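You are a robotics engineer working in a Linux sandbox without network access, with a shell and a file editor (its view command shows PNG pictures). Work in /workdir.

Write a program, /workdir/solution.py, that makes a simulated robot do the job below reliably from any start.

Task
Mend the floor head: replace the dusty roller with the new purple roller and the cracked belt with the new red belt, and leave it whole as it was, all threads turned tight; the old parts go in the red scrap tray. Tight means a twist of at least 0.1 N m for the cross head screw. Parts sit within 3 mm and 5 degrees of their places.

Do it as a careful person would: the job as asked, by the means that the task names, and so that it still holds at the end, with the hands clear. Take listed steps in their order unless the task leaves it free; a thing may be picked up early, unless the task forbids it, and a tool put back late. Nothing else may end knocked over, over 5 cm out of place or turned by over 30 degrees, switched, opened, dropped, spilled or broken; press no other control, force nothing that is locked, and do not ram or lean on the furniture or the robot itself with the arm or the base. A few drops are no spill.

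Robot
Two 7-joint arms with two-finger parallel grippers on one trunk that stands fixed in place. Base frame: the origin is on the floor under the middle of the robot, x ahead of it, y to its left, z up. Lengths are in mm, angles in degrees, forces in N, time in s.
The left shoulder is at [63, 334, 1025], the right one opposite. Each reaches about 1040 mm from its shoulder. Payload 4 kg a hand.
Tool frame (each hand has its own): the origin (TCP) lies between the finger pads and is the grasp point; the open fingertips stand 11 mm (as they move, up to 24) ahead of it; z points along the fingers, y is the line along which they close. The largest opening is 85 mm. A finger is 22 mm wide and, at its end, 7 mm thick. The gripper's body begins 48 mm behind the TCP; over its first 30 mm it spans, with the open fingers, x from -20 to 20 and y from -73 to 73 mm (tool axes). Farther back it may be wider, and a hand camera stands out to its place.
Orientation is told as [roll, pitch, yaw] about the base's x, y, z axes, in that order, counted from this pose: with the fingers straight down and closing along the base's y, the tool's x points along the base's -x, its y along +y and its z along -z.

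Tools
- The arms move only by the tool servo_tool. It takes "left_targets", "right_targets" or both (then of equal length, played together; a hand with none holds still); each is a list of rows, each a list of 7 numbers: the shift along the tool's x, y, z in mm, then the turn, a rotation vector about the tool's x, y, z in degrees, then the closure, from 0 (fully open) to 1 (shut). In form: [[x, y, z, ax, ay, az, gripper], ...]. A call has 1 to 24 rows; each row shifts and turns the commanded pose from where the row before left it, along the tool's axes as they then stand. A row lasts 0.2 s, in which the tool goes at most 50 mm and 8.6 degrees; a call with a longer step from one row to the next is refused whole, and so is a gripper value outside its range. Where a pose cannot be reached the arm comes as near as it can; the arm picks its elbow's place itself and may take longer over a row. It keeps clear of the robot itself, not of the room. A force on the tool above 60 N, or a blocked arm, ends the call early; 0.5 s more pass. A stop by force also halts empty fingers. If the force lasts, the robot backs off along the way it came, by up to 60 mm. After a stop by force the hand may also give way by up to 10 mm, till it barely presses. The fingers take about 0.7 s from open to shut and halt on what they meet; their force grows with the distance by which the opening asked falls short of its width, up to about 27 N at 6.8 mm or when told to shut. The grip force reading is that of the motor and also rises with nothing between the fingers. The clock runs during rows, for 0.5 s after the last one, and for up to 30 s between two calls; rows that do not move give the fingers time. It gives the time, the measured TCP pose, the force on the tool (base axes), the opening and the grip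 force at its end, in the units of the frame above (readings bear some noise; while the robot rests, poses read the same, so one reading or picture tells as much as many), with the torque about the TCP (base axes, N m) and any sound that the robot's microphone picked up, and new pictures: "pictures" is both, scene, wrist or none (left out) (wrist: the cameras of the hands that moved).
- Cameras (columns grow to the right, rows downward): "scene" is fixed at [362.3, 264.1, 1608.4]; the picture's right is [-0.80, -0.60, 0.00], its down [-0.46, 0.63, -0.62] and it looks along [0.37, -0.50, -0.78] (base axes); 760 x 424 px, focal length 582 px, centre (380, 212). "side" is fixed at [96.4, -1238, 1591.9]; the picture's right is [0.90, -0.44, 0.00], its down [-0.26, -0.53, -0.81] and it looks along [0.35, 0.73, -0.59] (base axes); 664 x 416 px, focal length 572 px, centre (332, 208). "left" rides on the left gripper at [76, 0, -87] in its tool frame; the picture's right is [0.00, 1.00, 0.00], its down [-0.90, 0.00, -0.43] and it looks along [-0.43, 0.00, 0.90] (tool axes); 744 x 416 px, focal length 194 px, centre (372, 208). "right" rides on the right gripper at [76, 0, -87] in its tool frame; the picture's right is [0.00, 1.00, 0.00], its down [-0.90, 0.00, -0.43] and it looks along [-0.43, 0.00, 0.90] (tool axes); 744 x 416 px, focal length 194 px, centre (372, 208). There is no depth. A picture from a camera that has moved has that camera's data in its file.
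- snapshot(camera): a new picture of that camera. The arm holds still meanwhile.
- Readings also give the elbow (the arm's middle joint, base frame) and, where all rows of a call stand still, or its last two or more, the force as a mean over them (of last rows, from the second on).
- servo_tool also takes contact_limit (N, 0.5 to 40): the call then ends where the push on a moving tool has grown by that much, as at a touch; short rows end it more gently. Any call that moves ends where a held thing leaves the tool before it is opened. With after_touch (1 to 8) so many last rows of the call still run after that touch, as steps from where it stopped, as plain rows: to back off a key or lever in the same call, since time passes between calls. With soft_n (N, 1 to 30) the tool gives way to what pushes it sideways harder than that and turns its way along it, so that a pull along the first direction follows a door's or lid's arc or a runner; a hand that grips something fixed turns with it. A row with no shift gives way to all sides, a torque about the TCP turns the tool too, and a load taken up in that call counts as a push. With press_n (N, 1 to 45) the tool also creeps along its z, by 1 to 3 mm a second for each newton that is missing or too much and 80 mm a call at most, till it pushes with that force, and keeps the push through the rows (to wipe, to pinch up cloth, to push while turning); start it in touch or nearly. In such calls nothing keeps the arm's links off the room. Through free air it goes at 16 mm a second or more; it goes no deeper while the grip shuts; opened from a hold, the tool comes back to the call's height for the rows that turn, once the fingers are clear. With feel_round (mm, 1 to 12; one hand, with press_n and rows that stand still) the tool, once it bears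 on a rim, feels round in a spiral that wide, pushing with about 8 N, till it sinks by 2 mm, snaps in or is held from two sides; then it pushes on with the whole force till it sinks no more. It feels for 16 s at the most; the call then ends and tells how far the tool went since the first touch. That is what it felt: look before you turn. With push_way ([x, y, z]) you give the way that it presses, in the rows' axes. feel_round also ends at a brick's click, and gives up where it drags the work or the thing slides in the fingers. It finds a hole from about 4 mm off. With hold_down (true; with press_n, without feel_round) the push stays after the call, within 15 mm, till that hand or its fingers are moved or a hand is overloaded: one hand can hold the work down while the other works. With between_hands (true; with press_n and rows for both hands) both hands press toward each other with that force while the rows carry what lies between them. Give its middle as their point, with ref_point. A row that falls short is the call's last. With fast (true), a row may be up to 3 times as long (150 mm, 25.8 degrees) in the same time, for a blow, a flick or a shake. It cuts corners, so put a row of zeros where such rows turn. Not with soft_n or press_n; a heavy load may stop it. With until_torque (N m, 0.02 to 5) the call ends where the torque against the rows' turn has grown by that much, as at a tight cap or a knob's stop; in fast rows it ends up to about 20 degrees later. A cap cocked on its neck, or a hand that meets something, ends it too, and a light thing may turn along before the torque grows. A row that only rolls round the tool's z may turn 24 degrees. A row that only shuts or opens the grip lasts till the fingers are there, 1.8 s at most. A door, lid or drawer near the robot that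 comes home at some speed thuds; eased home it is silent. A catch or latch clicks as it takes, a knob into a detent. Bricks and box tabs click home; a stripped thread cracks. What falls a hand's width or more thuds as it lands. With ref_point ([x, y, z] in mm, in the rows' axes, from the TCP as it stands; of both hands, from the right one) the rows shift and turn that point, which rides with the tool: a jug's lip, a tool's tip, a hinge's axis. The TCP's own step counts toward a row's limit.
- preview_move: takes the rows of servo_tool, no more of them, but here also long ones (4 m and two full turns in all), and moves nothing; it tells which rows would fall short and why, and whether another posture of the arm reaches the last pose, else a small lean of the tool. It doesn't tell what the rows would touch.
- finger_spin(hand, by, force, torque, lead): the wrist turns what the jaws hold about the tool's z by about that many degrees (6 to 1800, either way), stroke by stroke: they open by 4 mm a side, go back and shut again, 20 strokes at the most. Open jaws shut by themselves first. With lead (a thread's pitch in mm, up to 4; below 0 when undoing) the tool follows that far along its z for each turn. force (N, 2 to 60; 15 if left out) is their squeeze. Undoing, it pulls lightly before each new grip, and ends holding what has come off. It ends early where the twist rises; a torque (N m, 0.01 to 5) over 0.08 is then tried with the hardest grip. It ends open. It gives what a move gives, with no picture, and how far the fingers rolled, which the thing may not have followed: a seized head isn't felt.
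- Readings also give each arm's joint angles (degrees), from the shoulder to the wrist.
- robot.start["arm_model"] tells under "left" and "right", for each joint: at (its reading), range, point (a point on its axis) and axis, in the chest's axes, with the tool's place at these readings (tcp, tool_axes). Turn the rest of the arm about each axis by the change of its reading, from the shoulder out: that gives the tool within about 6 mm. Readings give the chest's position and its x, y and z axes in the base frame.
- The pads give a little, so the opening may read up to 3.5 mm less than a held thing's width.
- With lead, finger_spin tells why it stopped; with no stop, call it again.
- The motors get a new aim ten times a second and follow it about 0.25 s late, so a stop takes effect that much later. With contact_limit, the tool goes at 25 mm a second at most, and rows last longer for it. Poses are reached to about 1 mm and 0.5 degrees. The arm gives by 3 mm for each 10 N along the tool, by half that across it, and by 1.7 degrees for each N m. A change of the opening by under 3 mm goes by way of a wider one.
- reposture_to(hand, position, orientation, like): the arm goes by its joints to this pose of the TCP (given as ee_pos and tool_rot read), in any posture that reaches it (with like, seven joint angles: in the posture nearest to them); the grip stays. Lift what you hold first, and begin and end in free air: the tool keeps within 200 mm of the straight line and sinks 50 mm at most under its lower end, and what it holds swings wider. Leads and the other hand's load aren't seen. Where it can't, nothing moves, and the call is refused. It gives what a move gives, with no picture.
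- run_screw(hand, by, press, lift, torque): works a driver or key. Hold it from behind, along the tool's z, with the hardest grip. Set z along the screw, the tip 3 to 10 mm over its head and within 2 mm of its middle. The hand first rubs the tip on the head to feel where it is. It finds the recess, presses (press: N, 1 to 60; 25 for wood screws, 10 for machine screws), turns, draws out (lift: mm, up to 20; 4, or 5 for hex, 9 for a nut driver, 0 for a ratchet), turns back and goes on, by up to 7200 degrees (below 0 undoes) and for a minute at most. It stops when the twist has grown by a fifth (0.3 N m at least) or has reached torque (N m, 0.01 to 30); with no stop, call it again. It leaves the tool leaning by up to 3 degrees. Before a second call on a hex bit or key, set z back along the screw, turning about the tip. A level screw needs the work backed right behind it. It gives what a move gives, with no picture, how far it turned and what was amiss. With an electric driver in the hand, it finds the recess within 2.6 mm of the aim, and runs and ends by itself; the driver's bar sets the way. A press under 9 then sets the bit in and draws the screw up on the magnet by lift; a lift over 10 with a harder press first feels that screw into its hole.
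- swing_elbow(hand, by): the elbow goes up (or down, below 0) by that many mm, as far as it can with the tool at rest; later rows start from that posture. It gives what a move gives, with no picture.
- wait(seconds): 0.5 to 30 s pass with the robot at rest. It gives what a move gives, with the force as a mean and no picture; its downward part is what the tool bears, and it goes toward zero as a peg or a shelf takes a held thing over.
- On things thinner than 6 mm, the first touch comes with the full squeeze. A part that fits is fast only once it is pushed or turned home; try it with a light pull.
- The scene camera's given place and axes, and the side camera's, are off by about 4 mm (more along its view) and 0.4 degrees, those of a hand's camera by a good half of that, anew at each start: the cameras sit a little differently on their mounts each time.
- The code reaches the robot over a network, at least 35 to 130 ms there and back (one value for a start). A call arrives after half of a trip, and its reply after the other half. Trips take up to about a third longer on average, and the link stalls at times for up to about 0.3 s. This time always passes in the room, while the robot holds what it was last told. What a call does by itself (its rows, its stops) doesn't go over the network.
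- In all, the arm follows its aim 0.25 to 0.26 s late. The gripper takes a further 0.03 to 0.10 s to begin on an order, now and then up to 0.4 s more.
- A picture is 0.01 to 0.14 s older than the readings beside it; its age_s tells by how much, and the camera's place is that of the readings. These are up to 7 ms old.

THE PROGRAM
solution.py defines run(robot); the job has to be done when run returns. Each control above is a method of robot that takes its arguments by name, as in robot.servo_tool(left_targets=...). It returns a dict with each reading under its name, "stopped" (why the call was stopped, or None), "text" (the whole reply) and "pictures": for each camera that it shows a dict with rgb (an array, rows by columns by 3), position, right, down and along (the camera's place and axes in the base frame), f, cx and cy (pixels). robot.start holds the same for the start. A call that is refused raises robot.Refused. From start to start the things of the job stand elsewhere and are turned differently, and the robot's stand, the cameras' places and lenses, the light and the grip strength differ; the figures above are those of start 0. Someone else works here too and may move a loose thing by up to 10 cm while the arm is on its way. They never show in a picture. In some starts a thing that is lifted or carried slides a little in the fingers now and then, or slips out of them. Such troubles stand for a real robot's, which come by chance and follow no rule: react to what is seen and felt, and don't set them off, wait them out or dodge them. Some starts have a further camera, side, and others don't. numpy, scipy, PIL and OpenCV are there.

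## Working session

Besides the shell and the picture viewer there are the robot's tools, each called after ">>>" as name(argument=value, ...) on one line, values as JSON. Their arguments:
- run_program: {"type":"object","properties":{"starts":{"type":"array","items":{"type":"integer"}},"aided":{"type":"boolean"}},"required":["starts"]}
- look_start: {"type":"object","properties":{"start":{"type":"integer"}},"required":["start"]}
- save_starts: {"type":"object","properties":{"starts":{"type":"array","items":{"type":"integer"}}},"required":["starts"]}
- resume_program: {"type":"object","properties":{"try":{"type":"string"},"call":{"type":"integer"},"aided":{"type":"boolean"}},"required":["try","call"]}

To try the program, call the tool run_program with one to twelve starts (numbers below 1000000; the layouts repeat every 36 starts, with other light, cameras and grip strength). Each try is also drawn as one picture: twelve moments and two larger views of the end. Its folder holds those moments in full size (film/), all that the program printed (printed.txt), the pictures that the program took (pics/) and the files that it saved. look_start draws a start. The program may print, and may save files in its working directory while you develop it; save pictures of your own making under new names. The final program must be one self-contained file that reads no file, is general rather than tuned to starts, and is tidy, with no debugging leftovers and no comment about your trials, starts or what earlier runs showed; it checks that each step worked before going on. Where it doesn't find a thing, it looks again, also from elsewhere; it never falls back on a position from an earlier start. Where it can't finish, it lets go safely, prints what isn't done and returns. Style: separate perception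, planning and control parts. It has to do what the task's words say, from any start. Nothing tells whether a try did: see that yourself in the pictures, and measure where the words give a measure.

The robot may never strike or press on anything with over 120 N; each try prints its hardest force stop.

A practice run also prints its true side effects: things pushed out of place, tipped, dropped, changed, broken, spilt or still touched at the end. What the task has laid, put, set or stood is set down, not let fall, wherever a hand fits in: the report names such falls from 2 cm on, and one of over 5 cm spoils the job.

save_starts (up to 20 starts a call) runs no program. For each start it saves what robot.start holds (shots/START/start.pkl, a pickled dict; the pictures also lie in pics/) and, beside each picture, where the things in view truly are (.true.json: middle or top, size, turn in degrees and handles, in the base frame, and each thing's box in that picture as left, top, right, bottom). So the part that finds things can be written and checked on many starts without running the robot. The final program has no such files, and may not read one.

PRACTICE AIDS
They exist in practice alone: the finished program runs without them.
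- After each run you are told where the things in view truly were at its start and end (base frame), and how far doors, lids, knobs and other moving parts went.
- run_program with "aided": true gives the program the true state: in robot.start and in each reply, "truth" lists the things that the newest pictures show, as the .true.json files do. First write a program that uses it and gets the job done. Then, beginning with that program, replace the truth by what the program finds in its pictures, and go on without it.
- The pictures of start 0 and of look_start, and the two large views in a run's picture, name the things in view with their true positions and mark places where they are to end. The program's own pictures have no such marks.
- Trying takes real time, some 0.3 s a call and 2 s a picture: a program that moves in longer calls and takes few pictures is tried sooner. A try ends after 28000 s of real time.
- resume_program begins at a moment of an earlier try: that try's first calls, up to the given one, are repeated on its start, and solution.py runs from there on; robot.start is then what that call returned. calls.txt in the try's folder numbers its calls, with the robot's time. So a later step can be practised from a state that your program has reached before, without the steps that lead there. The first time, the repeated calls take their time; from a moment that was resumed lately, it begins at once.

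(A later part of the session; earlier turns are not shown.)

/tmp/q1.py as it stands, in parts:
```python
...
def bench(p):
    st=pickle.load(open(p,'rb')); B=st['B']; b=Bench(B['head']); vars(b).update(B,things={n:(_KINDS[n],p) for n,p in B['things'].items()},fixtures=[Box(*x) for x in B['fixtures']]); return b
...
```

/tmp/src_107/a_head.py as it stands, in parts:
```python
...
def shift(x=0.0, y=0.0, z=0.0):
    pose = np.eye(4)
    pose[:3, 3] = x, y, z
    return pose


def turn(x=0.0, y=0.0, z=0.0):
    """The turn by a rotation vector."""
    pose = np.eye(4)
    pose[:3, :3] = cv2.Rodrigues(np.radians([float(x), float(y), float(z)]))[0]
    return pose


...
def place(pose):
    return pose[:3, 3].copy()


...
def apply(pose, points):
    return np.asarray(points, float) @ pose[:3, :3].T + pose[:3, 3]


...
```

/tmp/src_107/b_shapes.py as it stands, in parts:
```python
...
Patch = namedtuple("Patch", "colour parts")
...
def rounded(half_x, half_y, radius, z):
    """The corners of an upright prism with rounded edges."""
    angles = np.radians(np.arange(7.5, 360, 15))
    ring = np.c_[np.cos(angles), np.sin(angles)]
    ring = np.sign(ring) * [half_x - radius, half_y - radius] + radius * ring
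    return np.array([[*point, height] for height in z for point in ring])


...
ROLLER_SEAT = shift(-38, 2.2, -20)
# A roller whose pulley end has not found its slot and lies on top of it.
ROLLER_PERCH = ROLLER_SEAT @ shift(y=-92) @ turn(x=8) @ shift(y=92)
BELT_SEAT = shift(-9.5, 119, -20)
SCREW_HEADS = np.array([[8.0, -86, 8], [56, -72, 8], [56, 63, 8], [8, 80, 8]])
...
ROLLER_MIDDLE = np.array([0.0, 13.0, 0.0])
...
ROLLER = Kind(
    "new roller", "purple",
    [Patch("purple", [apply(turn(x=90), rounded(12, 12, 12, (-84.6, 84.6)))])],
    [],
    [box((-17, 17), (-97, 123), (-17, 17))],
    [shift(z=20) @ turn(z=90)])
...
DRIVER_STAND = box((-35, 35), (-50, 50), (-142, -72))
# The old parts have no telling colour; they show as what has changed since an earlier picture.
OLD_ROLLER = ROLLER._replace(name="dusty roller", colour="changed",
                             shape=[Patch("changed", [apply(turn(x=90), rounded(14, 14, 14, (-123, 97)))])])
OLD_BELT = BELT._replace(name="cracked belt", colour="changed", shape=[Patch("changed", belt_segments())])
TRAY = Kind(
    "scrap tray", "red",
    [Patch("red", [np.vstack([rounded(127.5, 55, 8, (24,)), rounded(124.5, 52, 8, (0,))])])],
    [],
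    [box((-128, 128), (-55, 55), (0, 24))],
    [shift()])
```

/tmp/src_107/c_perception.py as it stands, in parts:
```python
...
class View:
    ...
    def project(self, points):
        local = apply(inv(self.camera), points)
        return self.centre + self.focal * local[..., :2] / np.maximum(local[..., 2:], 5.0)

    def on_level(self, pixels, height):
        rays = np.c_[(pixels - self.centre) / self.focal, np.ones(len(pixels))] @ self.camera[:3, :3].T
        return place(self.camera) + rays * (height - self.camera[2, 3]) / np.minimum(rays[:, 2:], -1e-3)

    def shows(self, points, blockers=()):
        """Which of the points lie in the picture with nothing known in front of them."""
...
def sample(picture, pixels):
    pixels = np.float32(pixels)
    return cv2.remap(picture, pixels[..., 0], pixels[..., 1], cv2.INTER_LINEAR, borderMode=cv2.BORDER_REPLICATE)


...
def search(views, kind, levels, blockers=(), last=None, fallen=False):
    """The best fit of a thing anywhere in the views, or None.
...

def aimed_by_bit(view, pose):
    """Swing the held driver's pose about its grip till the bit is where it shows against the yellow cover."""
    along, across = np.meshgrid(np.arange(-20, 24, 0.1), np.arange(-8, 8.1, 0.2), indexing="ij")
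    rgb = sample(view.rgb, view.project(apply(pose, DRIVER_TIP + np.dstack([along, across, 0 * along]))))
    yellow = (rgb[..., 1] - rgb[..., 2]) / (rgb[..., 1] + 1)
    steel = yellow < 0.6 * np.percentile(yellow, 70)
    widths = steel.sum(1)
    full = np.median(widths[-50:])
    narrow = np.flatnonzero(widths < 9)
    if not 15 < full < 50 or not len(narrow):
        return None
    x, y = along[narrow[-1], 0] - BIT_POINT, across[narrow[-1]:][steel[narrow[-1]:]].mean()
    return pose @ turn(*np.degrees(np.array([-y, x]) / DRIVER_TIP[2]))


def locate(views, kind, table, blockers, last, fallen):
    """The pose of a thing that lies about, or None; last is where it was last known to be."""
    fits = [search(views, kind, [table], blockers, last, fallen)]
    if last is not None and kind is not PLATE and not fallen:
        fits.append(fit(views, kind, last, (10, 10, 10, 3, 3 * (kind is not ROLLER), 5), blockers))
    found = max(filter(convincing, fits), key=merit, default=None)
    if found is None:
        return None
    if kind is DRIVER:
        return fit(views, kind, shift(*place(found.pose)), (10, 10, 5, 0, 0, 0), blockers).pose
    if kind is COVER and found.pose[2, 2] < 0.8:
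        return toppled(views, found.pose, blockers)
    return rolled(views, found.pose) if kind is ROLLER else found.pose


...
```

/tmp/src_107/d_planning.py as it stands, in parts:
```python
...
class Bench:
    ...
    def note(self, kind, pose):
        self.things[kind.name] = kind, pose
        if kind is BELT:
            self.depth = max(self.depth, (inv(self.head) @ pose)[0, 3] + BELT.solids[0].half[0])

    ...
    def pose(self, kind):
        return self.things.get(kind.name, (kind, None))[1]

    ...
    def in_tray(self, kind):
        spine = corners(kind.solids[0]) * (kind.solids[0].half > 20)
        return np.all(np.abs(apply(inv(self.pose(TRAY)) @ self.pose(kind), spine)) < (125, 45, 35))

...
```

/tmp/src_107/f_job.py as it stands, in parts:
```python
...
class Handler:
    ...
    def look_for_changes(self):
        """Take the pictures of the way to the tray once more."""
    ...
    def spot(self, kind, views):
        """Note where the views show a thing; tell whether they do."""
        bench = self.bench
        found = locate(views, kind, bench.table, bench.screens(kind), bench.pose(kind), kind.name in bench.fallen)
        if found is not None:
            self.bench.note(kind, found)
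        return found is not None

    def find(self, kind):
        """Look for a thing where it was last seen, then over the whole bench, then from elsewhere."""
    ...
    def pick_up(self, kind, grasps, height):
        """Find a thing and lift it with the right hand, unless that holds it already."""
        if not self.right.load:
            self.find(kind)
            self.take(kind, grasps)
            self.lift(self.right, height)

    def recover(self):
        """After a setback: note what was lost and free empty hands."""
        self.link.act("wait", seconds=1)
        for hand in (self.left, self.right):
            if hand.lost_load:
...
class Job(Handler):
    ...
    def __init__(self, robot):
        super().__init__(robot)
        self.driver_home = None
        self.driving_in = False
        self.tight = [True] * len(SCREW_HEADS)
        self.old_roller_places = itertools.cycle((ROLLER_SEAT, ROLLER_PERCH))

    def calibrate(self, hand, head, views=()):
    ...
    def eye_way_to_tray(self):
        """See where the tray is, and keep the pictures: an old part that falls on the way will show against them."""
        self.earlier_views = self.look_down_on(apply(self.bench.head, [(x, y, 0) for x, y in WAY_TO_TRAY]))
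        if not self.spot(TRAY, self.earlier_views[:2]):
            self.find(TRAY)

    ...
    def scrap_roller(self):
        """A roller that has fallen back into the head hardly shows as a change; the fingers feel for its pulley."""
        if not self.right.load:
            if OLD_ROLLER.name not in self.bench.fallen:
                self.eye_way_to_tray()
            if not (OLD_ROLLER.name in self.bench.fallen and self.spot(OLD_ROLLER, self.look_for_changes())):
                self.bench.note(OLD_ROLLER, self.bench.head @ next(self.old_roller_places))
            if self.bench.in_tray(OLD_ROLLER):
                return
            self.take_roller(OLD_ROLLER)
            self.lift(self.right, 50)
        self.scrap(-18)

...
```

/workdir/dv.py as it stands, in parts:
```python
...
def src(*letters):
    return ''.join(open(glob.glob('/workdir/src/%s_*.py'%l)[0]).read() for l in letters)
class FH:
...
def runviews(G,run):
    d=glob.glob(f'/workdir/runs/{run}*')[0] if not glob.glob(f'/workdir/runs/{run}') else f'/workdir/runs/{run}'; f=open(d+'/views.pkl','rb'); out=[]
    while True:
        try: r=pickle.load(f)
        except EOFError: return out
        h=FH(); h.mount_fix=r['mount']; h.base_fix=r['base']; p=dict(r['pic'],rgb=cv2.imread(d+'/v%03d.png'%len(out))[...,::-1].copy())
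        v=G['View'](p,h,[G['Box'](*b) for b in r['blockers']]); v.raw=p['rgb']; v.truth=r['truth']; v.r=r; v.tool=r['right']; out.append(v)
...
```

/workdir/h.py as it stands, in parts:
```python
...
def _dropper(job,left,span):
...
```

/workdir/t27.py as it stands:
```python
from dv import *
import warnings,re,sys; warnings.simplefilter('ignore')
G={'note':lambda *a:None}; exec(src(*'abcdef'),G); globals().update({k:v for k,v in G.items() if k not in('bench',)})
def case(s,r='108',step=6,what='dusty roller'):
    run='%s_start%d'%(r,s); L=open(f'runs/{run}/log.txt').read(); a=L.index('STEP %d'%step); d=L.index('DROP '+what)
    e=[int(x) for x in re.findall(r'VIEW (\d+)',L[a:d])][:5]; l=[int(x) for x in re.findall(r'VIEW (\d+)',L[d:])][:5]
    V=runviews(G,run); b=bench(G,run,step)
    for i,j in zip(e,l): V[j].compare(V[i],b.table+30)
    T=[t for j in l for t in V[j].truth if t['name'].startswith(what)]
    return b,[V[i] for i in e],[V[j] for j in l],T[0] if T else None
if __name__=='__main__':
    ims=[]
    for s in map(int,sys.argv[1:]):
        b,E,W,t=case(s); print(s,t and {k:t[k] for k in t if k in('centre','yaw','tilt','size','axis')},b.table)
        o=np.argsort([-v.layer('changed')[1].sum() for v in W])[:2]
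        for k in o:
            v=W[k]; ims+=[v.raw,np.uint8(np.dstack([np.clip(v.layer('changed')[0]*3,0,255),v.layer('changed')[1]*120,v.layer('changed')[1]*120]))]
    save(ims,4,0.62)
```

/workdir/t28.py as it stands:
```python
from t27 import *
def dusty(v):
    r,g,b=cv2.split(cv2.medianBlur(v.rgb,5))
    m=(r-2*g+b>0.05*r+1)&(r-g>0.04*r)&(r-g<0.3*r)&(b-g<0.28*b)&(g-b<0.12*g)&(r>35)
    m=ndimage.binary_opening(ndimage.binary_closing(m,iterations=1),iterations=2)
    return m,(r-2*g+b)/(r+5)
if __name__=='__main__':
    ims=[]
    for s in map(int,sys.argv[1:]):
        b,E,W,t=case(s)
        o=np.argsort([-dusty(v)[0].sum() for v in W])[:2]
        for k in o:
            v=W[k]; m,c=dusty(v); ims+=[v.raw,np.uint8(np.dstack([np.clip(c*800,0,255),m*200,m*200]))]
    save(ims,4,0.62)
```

```bash
cd /workdir && cat > t29.py <<'E'
from t28 import *
import time
def prep(v):
    m=dusty(v)[0]; px=np.argwhere(m)[:,::-1]
    if len(px):
        hid=px[~v.shows(v.on_level(px,740))]; m[hid[:,1],hid[:,0]]=0
    m[[0,-1]]=0; m[:,[0,-1]]=0
    v.m=cv2.GaussianBlur(np.float32(m),(0,0),1.5); v.m[[0,-1]]=0; v.m[:,[0,-1]]=0; v.px=np.argwhere(m)[:,::-1]
    ref=np.percentile(v.rgb.min(2),80)
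    v.white=np.float32(np.clip(v.rgb.min(2)/ref-0.5,0,0.8)); v.black=np.float32(np.clip(2*(0.75-v.rgb.max(2)/ref),0,1))
    for a in (v.white,v.black): a[[0,-1]]=0; a[:,[0,-1]]=0
def match(v,mid,axis):
    across=np.cross(axis,mid-place(v.camera)); across/=norm(across,axis=1,keepdims=True)
    def mean(layer,ts,ss):
        t,s=np.array(list(itertools.product(ts,ss))).T
        return sample(layer,v.project(mid[:,None]+t[:,None]*axis[:,None]+s[:,None]*across[:,None])).mean(1)
    T=np.linspace(-80,80,14)
    body=mean(v.m,T,(-10,0,10))-0.7*mean(v.m,T,(-22,22))
    return body*(1+W1*mean(v.black,(-91,91),(-7,7))+W2*mean(v.white,(113,120),(-9,9)))
W1,W2=.5,.5
def rod(views,table):
    rng=np.random.default_rng(0); ends=[]
    for v in views:
        if len(v.px)>40:
            n=3000; h=np.repeat(rng.uniform(15,90,n),2)+rng.normal(0,10,2*n)
            ends.append(v.on_level(rng.choice(v.px,2*n),table+h[:,None]).reshape(n,2,3))
    ends=np.concatenate(ends)
    for sg in (15,10,10,6,6,4,3,2,1,1,0):
        mid=ends.mean(1); axis=ends[:,1]-ends[:,0]+1e-6; axis/=norm(axis,axis=1,keepdims=True)
        sc=sum(match(v,mid,axis) for v in views)*(mid[:,2]-85*abs(axis[:,2])>table+13)
        best=np.argsort(-sc)[:60]; k=np.repeat(best,40); out=mid[best[0]],axis[best[0]],sc[best[0]],[match(v,mid[best[:1]],axis[best[:1]])[0] for v in views]
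        t=np.array([-85,85])*rng.choice([-1,1,1,1],(len(k),1))+rng.normal(0,sg,(len(k),1))
        ends=mid[k,None]+t[...,None]*axis[k,None]+rng.normal(0,sg/2,(len(k),2,3))
    return out
if __name__=='__main__':
  for s in (401,426,397,400,402,410,422,424,427,403,404,417):
    b,E,W,t=case(s); t0=time.time()
    for v in W: prep(v)
    m,a,sc,each=rod(W,b.table); c=m+13*a; d=c-t['centre']
    print(s,'along %.1f side %.1f up %.1f'%(d@a,d@np.cross([0,0,1],a),d[2]-(d@a)*a[2]),'yaw %.0f/%.0f'%(np.degrees(np.arctan2(a[1],a[0])),t['yaw']),'slope %.2f sc %.2f'%(a[2],sc),np.array(each),t['centre'],'%.1fs'%(time.time()-t0))
E
python t29.py
```

```text
401 along 1.5 side -0.8 up 1.0 yaw -179/2 slope -0.10 sc 2.56 [1.01 0.68 0.8  0.07 0.  ] [637.0, -447.0, 744.0] 1.3s
426 along -2.3 side -0.4 up 3.0 yaw 3/-179 slope 0.15 sc 2.12 [1.09 0.38 0.65 0.   0.  ] [681.0, -653.0, 749.0] 1.2s
397 along 2.7 side -0.2 up 1.2 yaw 29/-150 slope 0.16 sc 2.33 [0.77 0.48 0.96 0.12 0.  ] [669.0, -446.0, 754.0] 1.2s
400 along 4.3 side -0.2 up 2.2 yaw 90/-91 slope -0.00 sc 4.13 [0.85 0.9  1.08 0.53 0.77] [646.0, -256.0, 787.0] 1.2s
402 along 31.6 side 1.8 up 2.6 yaw -1/1 slope -0.12 sc 2.08 [0.97 0.41 0.7  0.   0.  ] [590.0, -501.0, 743.0] 1.3s
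410 along -2.5 side -0.6 up 2.9 yaw 119/-61 slope 0.24 sc 2.86 [0.98 0.73 1.16 0.   0.  ] [622.0, -416.0, 764.0] 1.3s
422 along 2.4 side -1.1 up -2.7 yaw 91/-90 slope 0.27 sc 3.84 [0.77 0.73 0.77 0.84 0.73] [647.0, -247.0, 780.0] 1.3s
424 along 3.4 side -1.4 up -2.4 yaw 96/-85 slope 0.18 sc 4.44 [0.83 0.91 1.02 0.73 0.95] [636.0, -298.0, 791.0] 1.3s
427 along 0.9 side -0.7 up -2.3 yaw 91/-90 slope 0.28 sc 3.79 [0.78 0.8  0.75 0.71 0.76] [647.0, -251.0, 780.0] 1.4s
403 along 3.3 side -2.5 up -6.7 yaw 92/-90 slope 0.36 sc 3.60 [0.76 0.68 0.64 0.65 0.87] [647.0, -244.0, 779.0] 1.4s
404 along 0.9 side 0.8 up -1.3 yaw 91/-90 slope 0.21 sc 3.79 [0.76 0.81 0.82 0.69 0.71] [647.0, -253.0, 773.0] 1.4s
417 along 2.3 side 0.8 up -1.9 yaw 91/-90 slope 0.27 sc 3.63 [0.77 0.82 0.72 0.62 0.69] [647.0, -250.0, 780.0] 1.3s
```

```bash
cd /workdir && python - <<'E'
def rep(f,a,b):
    p='/workdir/src/'+f; s=open(p).read(); assert s.count(a)==1,(f,a,s.count(a)); open(p,'w').write(s.replace(a,b))
rep('b_shapes.py','''# The old parts have no telling colour; they show as what has changed since an earlier picture.
OLD_ROLLER = ROLLER._replace(name="dusty roller", colour="changed",
                             shape=[Patch("changed", [apply(turn(x=90), rounded(14, 14, 14, (-123, 97)))])])
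''','''OLD_ROLLER = ROLLER._replace(name="dusty roller", colour="mauve", shape=[])
# The old belt has no telling colour; it shows as what has changed since an earlier picture.
''')
rep('c_perception.py','''def aimed_by_bit(view, pose):''','''def dusty_marks(view, level):
    """Three layers: what is mauve like the dusty roller's body, dark like its end blocks and white like its pulley."""
    r, g, b = cv2.split(cv2.medianBlur(view.rgb, 5))
    dull = (np.abs(g - 0.83 * r) < 0.13 * r) & (np.abs(b - 1.13 * g) < 0.25 * g) & (r > 35)
    mauve = ndimage.binary_opening(ndimage.binary_closing(dull & (r - 2 * g + b > 0.05 * r + 1)), iterations=2)
    mauve[mauve.copy()] = view.shows(view.on_level(np.argwhere(mauve)[:, ::-1], level))
    light = view.rgb / np.percentile(view.rgb.min(2), 80)
    marks = np.dstack([cv2.GaussianBlur(np.float32(mauve), (0, 0), 1.5), 1.5 - 2 * light.max(2), light.min(2) - 0.5])
    return np.pad(np.float32(marks[1:-1, 1:-1].clip(0, 1)), ((1, 1), (1, 1), (0, 0)))


def dusty_match(view, marks, middles, axes):
    """How well each of many rollers lies on a view's marks."""
    across = np.cross(axes, middles - place(view.camera))
    frames = np.stack([axes, across / norm(across, axis=1, keepdims=True)], axis=1)

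    def seen(layer, *offsets):
        points = middles[:, None] + np.array(list(itertools.product(*offsets))) @ frames
        return sample(marks, view.project(points))[..., layer].mean(1)

    along = np.linspace(-80, 80, 14)
    body = seen(0, along, (-10, 0, 10)) - 0.7 * seen(0, along, (-22, 22))
    return body * (2 + seen(1, (-91, 91), (-7, 7)) + seen(2, (113, 120), (-9, 9))) / 2


def dusty_roller(views, table):
    """The dusty roller's pose, or None. Its patchy colour gives no outline, so axes are drawn through it and bred."""
    random, marked = np.random.default_rng(0), [(view, dusty_marks(view, table + 20)) for view in views]
    ends = np.zeros((0, 2, 3))
    for view, marks in marked:
        pixels = np.argwhere(marks[..., 0] > 0.5)[:, ::-1]
        if len(pixels) > 40:
            heights = table + random.normal(np.repeat(random.uniform(15, 90, (3000, 1)), 2, axis=0), 10)
            ends = np.concatenate([ends, view.on_level(random.choice(pixels, 6000), heights).reshape(-1, 2, 3)])
    if not len(ends):
        return None
    for spread in (15, 10, 10, 6, 6, 4, 3, 2, 1, 1, 0):
        middles, axes = ends.mean(1), (ends[:, 1] - ends[:, 0]) / norm(np.diff(ends, axis=1), axis=2)
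        matches = np.array([dusty_match(view, marks, middles, axes) for view, marks in marked])
        over_table = middles[:, 2] - 85 * np.abs(axes[:, 2]) > table + 13
        best = np.repeat(np.argsort(-matches.sum(0) * over_table)[:60], 40)
        reach = random.normal(random.choice((-85, 85, 85, 85), (len(best), 1, 1)) * [[-1], [1]], spread)
        ends = random.normal(middles[best, None] + reach * axes[best, None], spread / 2)
    if (matches[:, best[0]] > 0.5).sum() < 2:
        return None
    x, y, z = axes[best[0]]
    return shift(*middles[best[0]]) @ turn(z=np.degrees(np.arctan2(-x, y))) @ turn(x=np.degrees(np.arcsin(z)))


def aimed_by_bit(view, pose):''')
rep('c_perception.py','''    fits = [search(views, kind, [table], blockers, last, fallen)]
''','''    if kind is OLD_ROLLER:
        return dusty_roller(views, table)
    fits = [search(views, kind, [table], blockers, last, fallen)]
''')
rep('f_job.py','''        """A roller that has fallen back into the head hardly shows as a change; the fingers feel for its pulley."""
        if not self.right.load:
            if OLD_ROLLER.name not in self.bench.fallen:
                self.eye_way_to_tray()
            if not (OLD_ROLLER.name in self.bench.fallen and self.spot(OLD_ROLLER, self.look_for_changes())):
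                self.bench.note(OLD_ROLLER, self.bench.head @ next(self.old_roller_places))
            if self.bench.in_tray(OLD_ROLLER):
''','''        if not self.right.load:
            self.find(TRAY)
            if self.bench.pose(OLD_ROLLER) is None:
                self.bench.note(OLD_ROLLER, self.bench.head @ ROLLER_SEAT)
            else:
                self.bench.fallen.add(OLD_ROLLER.name)
                self.find(OLD_ROLLER)
            if self.bench.in_tray(OLD_ROLLER):
''')
rep('f_job.py','''        self.old_roller_places = itertools.cycle((ROLLER_SEAT, ROLLER_PERCH))
''','')
rep('f_job.py','''an old part that falls on the way will show against them''','''if the old belt falls on the way, it will show on them''')
rep('b_shapes.py','''# A roller whose pulley end has not found its slot and lies on top of it.
ROLLER_PERCH = ROLLER_SEAT @ shift(y=-92) @ turn(x=8) @ shift(y=92)
''','')
E
grep -n "ROLLER_PERCH" src/*.py; awk 'length>120 && !/note\(/' src/[a-f]*.py
cat > t30.py <<'E'
from t27 import *
import time
def rpt(s,P,t,x=''):
    if P is None: print(s,x,None); return
    a=P[:3,1]; d=apply(P,ROLLER_MIDDLE)-t['centre']
    print(s,x,'along %.1f side %.1f up %.1f'%(d@a,d@P[:3,0],d@P[:3,2]),'yaw %.0f/%.0f'%(np.degrees(np.arctan2(a[1],a[0])),t['yaw']),'slope %.2f'%a[2],t['centre'])
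if __name__=='__main__':
  for s in (401,426,397,400,402,410,422,424,427,403,404,417):
    b,E,W,t=case(s); rpt(s,dusty_roller(W,b.table),t)
    t0=[t for v in E for t in v.truth if t['name'].startswith('dusty')][0]
    rpt(s,dusty_roller(E,b.table),t0,'   seated')
    V=runviews(G,'108_start%d'%s); rpt(s,dusty_roller(V[:3],b.table),t0,'      hidden')
E
python t30.py
```

```text
401  along 1.5 side 0.7 up 0.6 yaw -179/2 slope -0.10 [637.0, -447.0, 744.0]
401    seated along 4.6 side -0.9 up 1.2 yaw 91/-90 slope 0.06 [647.0, -303.0, 760.0]
401       hidden along 14.7 side -31.8 up 59.2 yaw 111/-90 slope 0.71 [647.0, -303.0, 760.0]
426  along -2.0 side 0.5 up 3.2 yaw 3/-179 slope 0.15 [681.0, -653.0, 749.0]
426    seated along 1.8 side -0.1 up 0.2 yaw 91/-90 slope 0.08 [647.0, -303.0, 760.0]
426       hidden along 9.2 side -28.4 up 55.9 yaw 111/-90 slope 0.73 [647.0, -303.0, 760.0]
397  along 2.5 side -0.0 up 0.9 yaw 29/-150 slope 0.16 [669.0, -446.0, 754.0]
397    seated along 2.8 side 0.6 up 3.5 yaw 90/-90 slope 0.13 [647.0, -253.0, 760.0]
397       hidden along 3.3 side 35.1 up 57.6 yaw -63/-90 slope -0.77 [647.0, -253.0, 760.0]
400  along 4.3 side 0.4 up 2.5 yaw 90/-91 slope -0.01 [646.0, -256.0, 787.0]
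400    seated along 4.0 side 2.5 up 1.9 yaw 89/-90 slope 0.10 [647.0, -253.0, 760.0]
400       hidden along 0.1 side 32.0 up 55.4 yaw -65/-90 slope -0.78 [647.0, -253.0, 760.0]
402  along 31.7 side -1.5 up 2.4 yaw -0/1 slope -0.12 [590.0, -501.0, 743.0]
402    seated along 2.5 side 2.6 up 2.0 yaw 89/-90 slope 0.10 [647.0, -253.0, 760.0]
402       hidden None
410  along -2.6 side 0.6 up 3.3 yaw 119/-61 slope 0.24 [622.0, -416.0, 764.0]
410    seated along 1.4 side 2.8 up 1.7 yaw 89/-90 slope 0.11 [647.0, -253.0, 760.0]
410       hidden None
422  along 2.4 side 1.0 up -2.3 yaw 91/-90 slope 0.27 [647.0, -247.0, 780.0]
422    seated along 3.3 side 2.4 up 2.1 yaw 89/-90 slope 0.10 [647.0, -253.0, 760.0]
422       hidden along 24.1 side -33.1 up 60.1 yaw 116/-90 slope 0.77 [647.0, -253.0, 760.0]
424  along 2.5 side 5.2 up -11.7 yaw 99/-85 slope 0.29 [636.0, -298.0, 791.0]
424    seated along 1.1 side 2.3 up 3.7 yaw 90/-90 slope 0.09 [647.0, -303.0, 760.0]
424       hidden None
427  along 1.1 side 0.7 up -2.5 yaw 91/-90 slope 0.27 [647.0, -251.0, 780.0]
427    seated along 2.3 side 2.2 up 2.0 yaw 89/-90 slope 0.10 [647.0, -253.0, 760.0]
427       hidden along 29.8 side -51.6 up -24.7 yaw -89/-90 slope 0.02 [647.0, -253.0, 760.0]
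403  along 3.3 side 2.7 up -7.1 yaw 93/-90 slope 0.36 [647.0, -244.0, 779.0]
403    seated along 3.0 side 1.8 up 2.6 yaw 89/-90 slope 0.09 [647.0, -253.0, 760.0]
403       hidden along 0.4 side 35.1 up 59.2 yaw -66/-90 slope -0.77 [647.0, -253.0, 760.0]
404  along 1.1 side -0.6 up -1.4 yaw 91/-90 slope 0.21 [647.0, -253.0, 773.0]
404    seated along 2.1 side 0.3 up 2.6 yaw 89/-90 slope 0.10 [647.0, -253.0, 760.0]
404       hidden along 35.1 side -45.7 up -20.9 yaw -85/-90 slope 0.03 [647.0, -253.0, 760.0]
417  along 2.6 side -0.9 up -1.8 yaw 91/-90 slope 0.26 [647.0, -250.0, 780.0]
417    seated along 3.2 side 1.1 up 2.5 yaw 89/-90 slope 0.10 [647.0, -253.0, 760.0]
417       hidden None
```

```bash
cd /workdir && python - <<'E'
def rep(f,a,b):
    p='/workdir/src/'+f; s=open(p).read(); assert s.count(a)==1,(f,a,s.count(a)); open(p,'w').write(s.replace(a,b))
rep('c_perception.py','''        over_table = middles[:, 2] - 85 * np.abs(axes[:, 2]) > table + 13
        best = np.repeat(np.argsort(-matches.sum(0) * over_table)[:60], 40)
''','''        heights, slopes = middles[:, 2] - table, np.abs(axes[:, 2])
        can_lie = (slopes < 0.5) & (heights < 100) & (heights - 85 * slopes > 13)
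        best = np.repeat(np.argsort(-matches.sum(0) * can_lie)[:60], 40)
''')
E
cat >> h.py <<'E'

def drops2(job,S):
    _dropper(job,{OLD_ROLLER.name:1},{OLD_ROLLER.name:(8,36)})
    f=job.scrap_roller; c=itertools.count()
    def g():
        if not next(c):
            job.bench.note(OLD_ROLLER,job.bench.head@ROLLER_SEAT)
        f()
    S[6]=(S[6][0],g)
    return S
E
cat mk.py; python mk.py 7:drops2 7
```

```text
import sys,base64,pickle,glob,re,zlib,os
from dv import src
# mk.py last[:hook] tries [run:first:last[:hook]]...
a=(sys.argv[1]+':').split(':'); tries=int(sys.argv[2]); S=[]
for x in sys.argv[3:]:
    r,first,last,hook=(x+':').split(':')[:4]; d=glob.glob(f'runs/{r}')[0] if glob.glob(f'runs/{r}') else glob.glob(f'runs/{r}*')[0]; b=open(f'{d}/state{first}.pkl','rb').read(); n=pickle.loads(b)['n']
    t=float([l for l in open(d+'/calls.txt') if l.split()[0]==str(n)][0].split()[1])
    S.append((t,int(first),int(last),hook,base64.b64encode(zlib.compress(b)).decode())); print('resume',d[5:],'call',n,'t',t)
open('solution.py','w').write(src(*'abcdefx')+(open('h.py').read() if os.path.exists('h.py') else '')+f'\n_STATES={S!r}\n_END={a[0]};_HOOK={a[1]!r};_TRIES={tries}\n')
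compile(open('solution.py').read(),'s','exec')
```

>>> run_program(starts=[401,422,424,426,427,397,400,402,403,410,405,406], aided=true)

```text
start 401: the program ran to its end; ended at 638 s after 343 calls; force stops 0; side effects: fh roll worn is still touched; picture: runs/109_start401/film.png
truly, at the start (base frame, mm): purple roller middle [552.0, -298.0, 743.0], turned -90.0 degrees; red belt middle [584.0, -485.0, 741.0], turned -90.0 degrees; yellow belt cover middle [685.0, -196.0, 767.0], turned -90.0 degrees; grey sole plate middle [685.0, -313.0, 786.0], turned -90.0 degrees; cross head screw middle [693.0, -238.0, 781.0], turned -90.0 degrees; cross head screw middle [693.0, -404.0, 781.0], turned -90.0 degrees; cross head screw middle [741.0, -255.0, 781.0], turned -90.0 degrees; cross head screw middle [741.0, -390.0, 781.0], turned -90.0 degrees; dusty roller middle [647.0, -303.0, 760.0], turned -90.0 degrees; scrap top [658.0, -620.0, 724.0], turned -90.0 degrees; electric cross screwdriver middle [829.0, -510.0, 879.0], turned -90.0 degrees; red scrap tray middle [658.0, -620.0, 732.0], turned -90.0 degrees; way bar (green end pushed in: it drives in; red: o middle [834.0, -510.0, 828.0], slid to -5.0 (shut -5.0, open 5.0); yellow bristle strip middle [610.0, -775.0, 785.0], turned -90.0 degrees; address label middle [713.0, 200.0, 795.0], turned -90.0 degrees; green bristle strip middle [660.0, -775.0, 785.0], turned -90.0 degrees
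truly, at the end (base frame, mm): purple roller middle [552.0, -298.0, 743.0], turned -90.0 degrees; red belt middle [584.0, -485.0, 741.0], turned -90.0 degrees; yellow belt cover middle [645.0, -90.0, 747.0], turned -90.0 degrees; grey sole plate middle [751.0, -331.0, 792.0], turned -90.0 degrees; cross head screw middle [760.0, -256.0, 787.0], turned 109.0 degrees; cross head screw middle [760.0, -422.0, 787.0], turned 3.0 degrees; cross head screw middle [808.0, -273.0, 788.0], turned 173.0 degrees; cross head screw middle [808.0, -408.0, 788.0], turned 88.0 degrees; dusty roller middle [647.0, -303.0, 760.0], turned -90.0 degrees; cracked belt middle [658.0, -586.0, 737.0], turned -91.0 degrees; scrap top [658.0, -618.0, 724.0], turned -90.0 degrees; electric cross screwdriver middle [830.0, -511.0, 879.0], turned -90.0 degrees; leaflet middle [893.0, -215.0, 868.0], turned -85.0 degrees; way bar (green end pushed in: it drives in; red: o middle [834.0, -511.0, 828.0], slid to -5.0 (shut -5.0, open 5.0); electric cross screwdriver shaft middle [828.0, -510.0, 775.0], turned to 11261.0 degrees (shut 0.0, open 360.0); red scrap tray middle [658.0, -618.0, 732.0], turned -90.0 degrees
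truly, parts that move: way bar (green end pushed in: it drives in; red: o slides from -5 (shut) to 5 (open) mm: -5 at the start, -5 to -5 on the way, -5 at the end; blue mailer right front ear turns from 90 (shut) to 0 (open) degrees: -0 at the start, -0 to -0 on the way, -0 at the end; blue mailer right outer wall turns from 90 (shut) to 0 (open) degrees: -0 at the start, -0 to -0 on the way, -0 at the end; blue mailer right wall top turns from 90 (shut) to 0 (open) degrees: 0 at the start, 0 to 0 on the way, 0 at the end; blue mailer front wall turns from 90 (shut) to 0 (open) degrees: 0 at the start, 0 to 0 on the way, 0 at the end; blue mailer right inner wall turns from 90 (shut) to 0 (open) degrees: 0 at the start, 0 to 0 on the way, 0 at the end; electric cross screwdriver shaft turns from 0 (shut) to 360 (open) degrees: 0 at the start, 0 to 11261 on the way, 11261 at the end
FAILED ['6:fingers missed the dusty rolle', '6:fingers missed the dusty rolle']

start 422: the program ran to its end; ended at 704 s after 377 calls; force stops 0; side effects: none; picture: runs/109_start422/film.png
truly, at the start (base frame, mm): purple roller middle [552.0, -248.0, 743.0], turned -90.0 degrees; red belt middle [584.0, -435.0, 741.0], turned -90.0 degrees; yellow belt cover middle [685.0, -146.0, 767.0], turned -90.0 degrees; grey sole plate middle [685.0, -263.0, 786.0], turned -90.0 degrees; cross head screw middle [693.0, -188.0, 781.0], turned -90.0 degrees; cross head screw middle [693.0, -354.0, 781.0], turned -90.0 degrees; cross head screw middle [741.0, -205.0, 781.0], turned -90.0 degrees; dusty roller middle [647.0, -253.0, 760.0], turned -90.0 degrees; scrap top [658.0, -570.0, 724.0], turned -90.0 degrees; yellow bristle strip middle [610.0, -725.0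, 785.0], turned -90.0 degrees; green bristle strip middle [660.0, -725.0, 785.0], turned -90.0 degrees; red scrap tray middle [658.0, -570.0, 732.0], turned -90.0 degrees; electric cross screwdriver middle [829.0, -460.0, 879.0], turned -90.0 degrees; green bristle strip middle [710.0, -725.0, 785.0], turned -90.0 degrees; way bar (green end pushed in: it drives in; red: o middle [834.0, -460.0, 828.0], slid to -5.0 (shut -5.0, open 5.0); yellow bristle strip middle [760.0, -725.0, 785.0], turned -90.0 degrees
truly, at the end (base frame, mm): purple roller middle [552.0, -248.0, 743.0], turned -90.0 degrees; red belt middle [584.0, -435.0, 741.0], turned -90.0 degrees; yellow belt cover middle [645.0, -40.0, 747.0], turned -90.0 degrees; grey sole plate middle [753.0, -280.0, 792.0], turned -90.0 degrees; cross head screw middle [760.0, -205.0, 787.0], turned -81.0 degrees; cross head screw middle [761.0, -371.0, 787.0], turned -30.0 degrees; cross head screw middle [808.0, -222.0, 788.0], turned -58.0 degrees; cross head screw middle [809.0, -357.0, 788.0], turned -100.0 degrees; dusty roller middle [642.0, -249.0, 782.0], turned -87.0 degrees; cracked belt middle [659.0, -545.0, 737.0], turned -90.0 degrees; scrap top [658.0, -569.0, 724.0], turned -90.0 degrees; leaflet middle [897.0, -170.0, 868.0], turned -89.0 degrees; electric cross screwdriver middle [830.0, -460.0, 879.0], turned -90.0 degrees; way bar (green end pushed in: it drives in; red: o middle [834.0, -460.0, 828.0], slid to -5.0 (shut -5.0, open 5.0); electric cross screwdriver shaft middle [828.0, -460.0, 775.0], turned to 11348.6 degrees (shut 0.0, open 360.0); red scrap tray middle [658.0, -569.0, 732.0], turned -90.0 degrees
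truly, parts that move: way bar (green end pushed in: it drives in; red: o slides from -5 (shut) to 5 (open) mm: -5 at the start, -5 to -5 on the way, -5 at the end; blue mailer right front ear turns from 90 (shut) to 0 (open) degrees: -0 at the start, -0 to -0 on the way, -0 at the end; blue mailer right wall top turns from 90 (shut) to 0 (open) degrees: 0 at the start, 0 to 0 on the way, 0 at the end; blue mailer right inner wall turns from 90 (shut) to 0 (open) degrees: 0 at the start, 0 to 0 on the way, 0 at the end; blue mailer right outer wall turns from 90 (shut) to 0 (open) degrees: -0 at the start, -0 to -0 on the way, -0 at the end; electric cross screwdriver shaft turns from 0 (shut) to 360 (open) degrees: 0 at the start, 0 to 11348.6 on the way, 11348.6 at the end; blue mailer front wall turns from 90 (shut) to 0 (open) degrees: 0 at the start, 0 to 0 on the way, 0 at the end
FAILED ['6:fingers missed the dusty rolle', '6:DROP of dusty roller']

start 424: the program ran to its end; ended at 646 s after 344 calls; force stops 0; side effects: fh roll worn is still touched; picture: runs/109_start424/film.png
truly, at the start (base frame, mm): purple roller middle [552.0, -298.0, 743.0], turned -90.0 degrees; red belt middle [584.0, -485.0, 741.0], turned -90.0 degrees; yellow belt cover middle [685.0, -196.0, 767.0], turned -90.0 degrees; grey sole plate middle [685.0, -313.0, 786.0], turned -90.0 degrees; dusty roller middle [647.0, -303.0, 760.0], turned -90.0 degrees; scrap top [658.0, -620.0, 724.0], turned -90.0 degrees; electric cross screwdriver middle [829.0, -510.0, 879.0], turned -90.0 degrees; red scrap tray middle [658.0, -620.0, 732.0], turned -90.0 degrees; address label middle [713.0, 200.0, 795.0], turned -90.0 degrees
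truly, at the end (base frame, mm): purple roller middle [552.0, -298.0, 743.0], turned -90.0 degrees; red belt middle [584.0, -485.0, 741.0], turned -90.0 degrees; yellow belt cover middle [644.0, -93.0, 747.0], turned -90.0 degrees; grey sole plate middle [752.0, -331.0, 792.0], turned -90.0 degrees; cross head screw middle [758.0, -256.0, 787.0], turned -68.0 degrees; cross head screw middle [759.0, -422.0, 787.0], turned 126.0 degrees; cross head screw middle [806.0, -273.0, 788.0], turned -56.0 degrees; cross head screw middle [807.0, -408.0, 788.0], turned 17.0 degrees; dusty roller middle [647.0, -304.0, 760.0], turned -90.0 degrees; cracked belt middle [659.0, -592.0, 737.0], turned -89.0 degrees; scrap top [658.0, -620.0, 724.0], turned -90.0 degrees; electric cross screwdriver middle [830.0, -508.0, 879.0], turned -90.0 degrees; way bar (green end pushed in: it drives in; red: o middle [834.0, -509.0, 828.0], slid to -5.0 (shut -5.0, open 5.0); leaflet middle [903.0, -201.0, 868.0], turned -87.0 degrees; electric cross screwdriver shaft middle [828.0, -510.0, 775.0], turned to 10910.2 degrees (shut 0.0, open 360.0); red scrap tray middle [658.0, -620.0, 732.0], turned -90.0 degrees
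truly, parts that move: blue mailer right front ear turns from 90 (shut) to 0 (open) degrees: -0 at the start, -0 to -0 on the way, -0 at the end; blue mailer right outer wall turns from 90 (shut) to 0 (open) degrees: -0 at the start, -0 to -0 on the way, -0 at the end; blue mailer right wall top turns from 90 (shut) to 0 (open) degrees: 0 at the start, 0 to 0 on the way, 0 at the end; blue mailer front wall turns from 90 (shut) to 0 (open) degrees: 0 at the start, 0 to 0 on the way, 0 at the end; blue mailer right inner wall turns from 90 (shut) to 0 (open) degrees: 0 at the start, 0 to 0 on the way, 0 at the end; blue mailer right back ear turns from 90 (shut) to 0 (open) degrees: 0 at the start, 0 to 0 on the way, 0 at the end; blue mailer back wall turns from 90 (shut) to 0 (open) degrees: -0 at the start, -0 to -0 on the way, -0 at the end; electric cross screwdriver shaft turns from 0 (shut) to 360 (open) degrees: 0 at the start, 0 to 10910.2 on the way, 10910.2 at the end
FAILED ['6:fingers missed the dusty rolle', '6:fingers missed the dusty rolle']

start 426: the program ran to its end; ended at 517 s after 272 calls; force stops 0; side effects: none; picture: runs/109_start426/film.png
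truly, at the start (base frame, mm): purple roller middle [552.0, -298.0, 743.0], turned -90.0 degrees; red belt middle [584.0, -485.0, 741.0], turned -90.0 degrees; yellow belt cover middle [685.0, -196.0, 767.0], turned -90.0 degrees; grey sole plate middle [685.0, -313.0, 786.0], turned -90.0 degrees; cross head screw middle [693.0, -238.0, 781.0], turned -90.0 degrees; cross head screw middle [741.0, -255.0, 781.0], turned -90.0 degrees; dusty roller middle [647.0, -303.0, 760.0], turned -90.0 degrees; scrap top [658.0, -620.0, 724.0], turned -90.0 degrees; red scrap tray middle [658.0, -620.0, 732.0], turned -90.0 degrees; yellow bristle strip middle [610.0, -775.0, 785.0], turned -90.0 degrees; electric cross screwdriver middle [829.0, -510.0, 879.0], turned -90.0 degrees; green bristle strip middle [660.0, -775.0, 785.0], turned -90.0 degrees; way bar (green end pushed in: it drives in; red: o middle [834.0, -510.0, 828.0], slid to -5.0 (shut -5.0, open 5.0); green bristle strip middle [710.0, -775.0, 785.0], turned -90.0 degrees; electric cross screwdriver shaft middle [828.0, -510.0, 775.0], turned to 0.0 degrees (shut 0.0, open 360.0); yellow bristle strip middle [760.0, -775.0, 785.0], turned -90.0 degrees
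truly, at the end (base frame, mm): purple roller middle [552.0, -298.0, 743.0], turned -90.0 degrees; red belt middle [584.0, -485.0, 741.0], turned -90.0 degrees; yellow belt cover middle [645.0, -92.0, 747.0], turned -90.0 degrees; grey sole plate middle [752.0, -331.0, 792.0], turned -90.0 degrees; cross head screw middle [759.0, -256.0, 787.0], turned -54.0 degrees; cross head screw middle [760.0, -423.0, 787.0], turned -88.0 degrees; cross head screw middle [807.0, -274.0, 788.0], turned 179.0 degrees; cross head screw middle [807.0, -409.0, 788.0], turned 108.0 degrees; dusty roller middle [651.0, -654.0, 742.0], turned -179.0 degrees; cracked belt middle [659.0, -594.0, 737.0], turned -89.0 degrees; scrap top [658.0, -620.0, 724.0], turned -89.0 degrees; electric cross screwdriver middle [829.0, -509.0, 879.0], turned -90.0 degrees; way bar (green end pushed in: it drives in; red: o middle [833.0, -509.0, 828.0], slid to -5.0 (shut -5.0, open 5.0); electric cross screwdriver shaft middle [828.0, -510.0, 775.0], turned to 11742.7 degrees (shut 0.0, open 360.0); red scrap tray middle [658.0, -620.0, 732.0], turned -89.0 degrees; yellow bristle strip middle [760.0, -775.0, 785.0], turned -90.0 degrees
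truly, parts that move: way bar (green end pushed in: it drives in; red: o slides from -5 (shut) to 5 (open) mm: -5 at the start, -5 to -5 on the way, -5 at the end; electric cross screwdriver shaft turns from 0 (shut) to 360 (open) degrees: 0 at the start, 0 to 11742.7 on the way, 11742.7 at the end; blue mailer right front ear turns from 90 (shut) to 0 (open) degrees: -0 at the start, -0 to -0 on the way, -0 at the end; blue mailer right outer wall turns from 90 (shut) to 0 (open) degrees: -0 at the start, -0 to -0 on the way, -0 at the end; blue mailer right wall top turns from 90 (shut) to 0 (open) degrees: 0 at the start, 0 to 0 on the way, 0 at the end; blue mailer front wall turns from 90 (shut) to 0 (open) degrees: 0 at the start, 0 to 0 on the way, 0 at the end; blue mailer right inner wall turns from 90 (shut) to 0 (open) degrees: 0 at the start, 0 to 0 on the way, 0 at the end
ok 3

start 427: the program ran to its end; ended at 669 s after 367 calls; force stops 0; side effects: fh roll worn is still touched; picture: runs/109_start427/film.png
truly, at the start (base frame, mm): purple roller middle [552.0, -248.0, 743.0], turned -90.0 degrees; red belt middle [584.0, -435.0, 741.0], turned -90.0 degrees; yellow belt cover middle [685.0, -146.0, 767.0], turned -90.0 degrees; grey sole plate middle [685.0, -263.0, 786.0], turned -90.0 degrees; dusty roller middle [647.0, -253.0, 760.0], turned -90.0 degrees; scrap top [658.0, -570.0, 724.0], turned -90.0 degrees; electric cross screwdriver middle [829.0, -460.0, 879.0], turned -90.0 degrees; red scrap tray middle [658.0, -570.0, 732.0], turned -90.0 degrees; yellow bristle strip middle [610.0, -725.0, 785.0], turned -90.0 degrees; address label middle [713.0, 250.0, 795.0], turned -90.0 degrees; way bar (green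 end pushed in: it drives in; red: o middle [834.0, -460.0, 828.0], slid to -5.0 (shut -5.0, open 5.0); leaflet middle [903.0, -100.0, 868.0], turned -91.0 degrees; green bristle strip middle [660.0, -725.0, 785.0], turned -90.0 degrees
truly, at the end (base frame, mm): purple roller middle [552.0, -248.0, 743.0], turned -90.0 degrees; red belt middle [584.0, -435.0, 741.0], turned -90.0 degrees; yellow belt cover middle [645.0, -43.0, 747.0], turned -90.0 degrees; grey sole plate middle [753.0, -282.0, 792.0], turned -90.0 degrees; cross head screw middle [760.0, -207.0, 787.0], turned 91.0 degrees; cross head screw middle [760.0, -372.0, 787.0], turned 7.0 degrees; cross head screw middle [808.0, -223.0, 788.0], turned -90.0 degrees; cross head screw middle [808.0, -358.0, 788.0], turned -6.0 degrees; dusty roller middle [647.0, -254.0, 760.0], turned -90.0 degrees; cracked belt middle [658.0, -544.0, 737.0], turned -90.0 degrees; scrap top [658.0, -570.0, 724.0], turned -90.0 degrees; electric cross screwdriver middle [829.0, -460.0, 879.0], turned -90.0 degrees; way bar (green end pushed in: it drives in; red: o middle [834.0, -460.0, 828.0], slid to -5.0 (shut -5.0, open 5.0); leaflet middle [903.0, -100.0, 868.0], turned -91.0 degrees; electric cross screwdriver shaft middle [828.0, -460.0, 775.0], turned to 11868.8 degrees (shut 0.0, open 360.0); red scrap tray middle [658.0, -570.0, 732.0], turned -90.0 degrees
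truly, parts that move: way bar (green end pushed in: it drives in; red: o slides from -5 (shut) to 5 (open) mm: -5 at the start, -5 to -5 on the way, -5 at the end; blue mailer right front ear turns from 90 (shut) to 0 (open) degrees: -0 at the start, -0 to -0 on the way, -0 at the end; blue mailer right wall top turns from 90 (shut) to 0 (open) degrees: 0 at the start, 0 to 0 on the way, 0 at the end; blue mailer right inner wall turns from 90 (shut) to 0 (open) degrees: 0 at the start, 0 to 0 on the way, 0 at the end; blue mailer right outer wall turns from 90 (shut) to 0 (open) degrees: -0 at the start, -0 to -0 on the way, -0 at the end; blue mailer front wall turns from 90 (shut) to 0 (open) degrees: 0 at the start, 0 to 0 on the way, 0 at the end; blue mailer right back ear turns from 90 (shut) to 0 (open) degrees: 0 at the start, 0 to 0 on the way, 0 at the end; electric cross screwdriver shaft turns from 0 (shut) to 360 (open) degrees: 0 at the start, 0 to 11868.8 on the way, 11868.8 at the end
FAILED ['6:left arm was stopped (stopped ', '6:fingers missed the dusty rolle']

start 397: the program ran to its end; ended at 691 s after 367 calls; force stops 0; side effects: fh roll worn is still touched; picture: runs/109_start397/film.png
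truly, at the start (base frame, mm): purple roller middle [552.0, -248.0, 743.0], turned -90.0 degrees; red belt middle [619.0, -402.0, 733.0], turned 72.0 degrees; yellow belt cover middle [685.0, -146.0, 767.0], turned -90.0 degrees; grey sole plate middle [685.0, -263.0, 786.0], turned -90.0 degrees; dusty roller middle [647.0, -253.0, 760.0], turned -90.0 degrees; scrap top [658.0, -570.0, 724.0], turned -90.0 degrees; red scrap tray middle [658.0, -570.0, 732.0], turned -90.0 degrees; electric cross screwdriver middle [829.0, -460.0, 879.0], turned -90.0 degrees; yellow bristle strip middle [610.0, -725.0, 785.0], turned -90.0 degrees; green bristle strip middle [660.0, -725.0, 785.0], turned -90.0 degrees
truly, at the end (base frame, mm): purple roller middle [552.0, -248.0, 743.0], turned -90.0 degrees; red belt middle [645.0, -28.0, 733.0], turned 30.0 degrees; yellow belt cover middle [551.0, -10.0, 747.0], turned -165.0 degrees; grey sole plate middle [750.0, -279.0, 792.0], turned -90.0 degrees; cross head screw middle [758.0, -203.0, 787.0], turned -176.0 degrees; cross head screw middle [758.0, -369.0, 787.0], turned -16.0 degrees; cross head screw middle [806.0, -220.0, 788.0], turned 108.0 degrees; cross head screw middle [806.0, -355.0, 788.0], turned 179.0 degrees; dusty roller middle [647.0, -253.0, 760.0], turned -90.0 degrees; cracked belt middle [657.0, -546.0, 737.0], turned -90.0 degrees; scrap top [658.0, -570.0, 724.0], turned -90.0 degrees; electric cross screwdriver middle [830.0, -459.0, 879.0], turned -90.0 degrees; leaflet middle [886.0, -96.0, 868.0], turned -86.0 degrees; way bar (green end pushed in: it drives in; red: o middle [834.0, -459.0, 828.0], slid to -5.0 (shut -5.0, open 5.0); electric cross screwdriver shaft middle [828.0, -460.0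, 775.0], turned to 11436.2 degrees (shut 0.0, open 360.0); red scrap tray middle [658.0, -570.0, 732.0], turned -90.0 degrees
truly, parts that move: blue mailer right front ear turns from 90 (shut) to 0 (open) degrees: -0 at the start, -0 to -0 on the way, -0 at the end; blue mailer right wall top turns from 90 (shut) to 0 (open) degrees: 0 at the start, 0 to 0 on the way, 0 at the end; blue mailer right inner wall turns from 90 (shut) to 0 (open) degrees: 0 at the start, 0 to 0 on the way, 0 at the end; blue mailer right outer wall turns from 90 (shut) to 0 (open) degrees: -0 at the start, -0 to -0 on the way, -0 at the end; blue mailer front wall turns from 90 (shut) to 0 (open) degrees: 0 at the start, 0 to 0 on the way, 0 at the end; blue mailer right back ear turns from 90 (shut) to 0 (open) degrees: 0 at the start, 0 to 0 on the way, 0 at the end; way bar (green end pushed in: it drives in; red: o slides from -5 (shut) to 5 (open) mm: -5 at the start, -5 to -5 on the way, -5 at the end; electric cross screwdriver shaft turns from 0 (shut) to 360 (open) degrees: 0 at the start, 0 to 11436.2 on the way, 11436.2 at the end
FAILED ['6:fingers missed the dusty rolle', '6:fingers missed the dusty rolle']

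start 400: the program ran to its end; ended at 658 s after 344 calls; force stops 0; side effects: fh roll worn is still touched; picture: runs/109_start400/film.png
truly, at the start (base frame, mm): purple roller middle [552.0, -248.0, 743.0], turned -90.0 degrees; red belt middle [544.0, -407.0, 733.0], turned 82.0 degrees; yellow belt cover middle [685.0, -146.0, 767.0], turned -90.0 degrees; grey sole plate middle [685.0, -263.0, 786.0], turned -90.0 degrees; dusty roller middle [647.0, -253.0, 760.0], turned -90.0 degrees; scrap top [658.0, -570.0, 724.0], turned -90.0 degrees; red scrap tray middle [658.0, -570.0, 732.0], turned -90.0 degrees; address label middle [713.0, 250.0, 795.0], turned -90.0 degrees; yellow bristle strip middle [610.0, -725.0, 785.0], turned -90.0 degrees; electric cross screwdriver middle [829.0, -460.0, 879.0], turned -90.0 degrees; green bristle strip middle [660.0, -725.0, 785.0], turned -90.0 degrees; label feeder middle [761.0, 250.0, 757.0], turned -90.0 degrees; blue mailer right inner wall middle [560.0, 381.0, 721.0], turned to 0.0 degrees (shut 90.0, open 0.0); green bristle strip middle [710.0, -725.0, 785.0], turned -90.0 degrees
truly, at the end (base frame, mm): purple roller middle [552.0, -248.0, 743.0], turned -90.0 degrees; red belt middle [544.0, -407.0, 733.0], turned 82.0 degrees; yellow belt cover middle [644.0, -40.0, 747.0], turned -90.0 degrees; grey sole plate middle [751.0, -282.0, 792.0], turned -90.0 degrees; cross head screw middle [758.0, -207.0, 787.0], turned -126.0 degrees; cross head screw middle [759.0, -373.0, 787.0], turned 100.0 degrees; cross head screw middle [806.0, -224.0, 788.0], turned -161.0 degrees; cross head screw middle [806.0, -359.0, 788.0], turned 54.0 degrees; dusty roller middle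 [647.0, -254.0, 760.0], turned -90.0 degrees; cracked belt middle [658.0, -540.0, 737.0], turned -90.0 degrees; scrap top [658.0, -569.0, 724.0], turned -90.0 degrees; electric cross screwdriver middle [825.0, -459.0, 879.0], turned -91.0 degrees; way bar (green end pushed in: it drives in; red: o middle [831.0, -459.0, 829.0], slid to -5.0 (shut -5.0, open 5.0); leaflet middle [904.0, -98.0, 868.0], turned -93.0 degrees; electric cross screwdriver shaft middle [828.0, -460.0, 775.0], turned to 11573.1 degrees (shut 0.0, open 360.0); red scrap tray middle [658.0, -569.0, 732.0], turned -90.0 degrees
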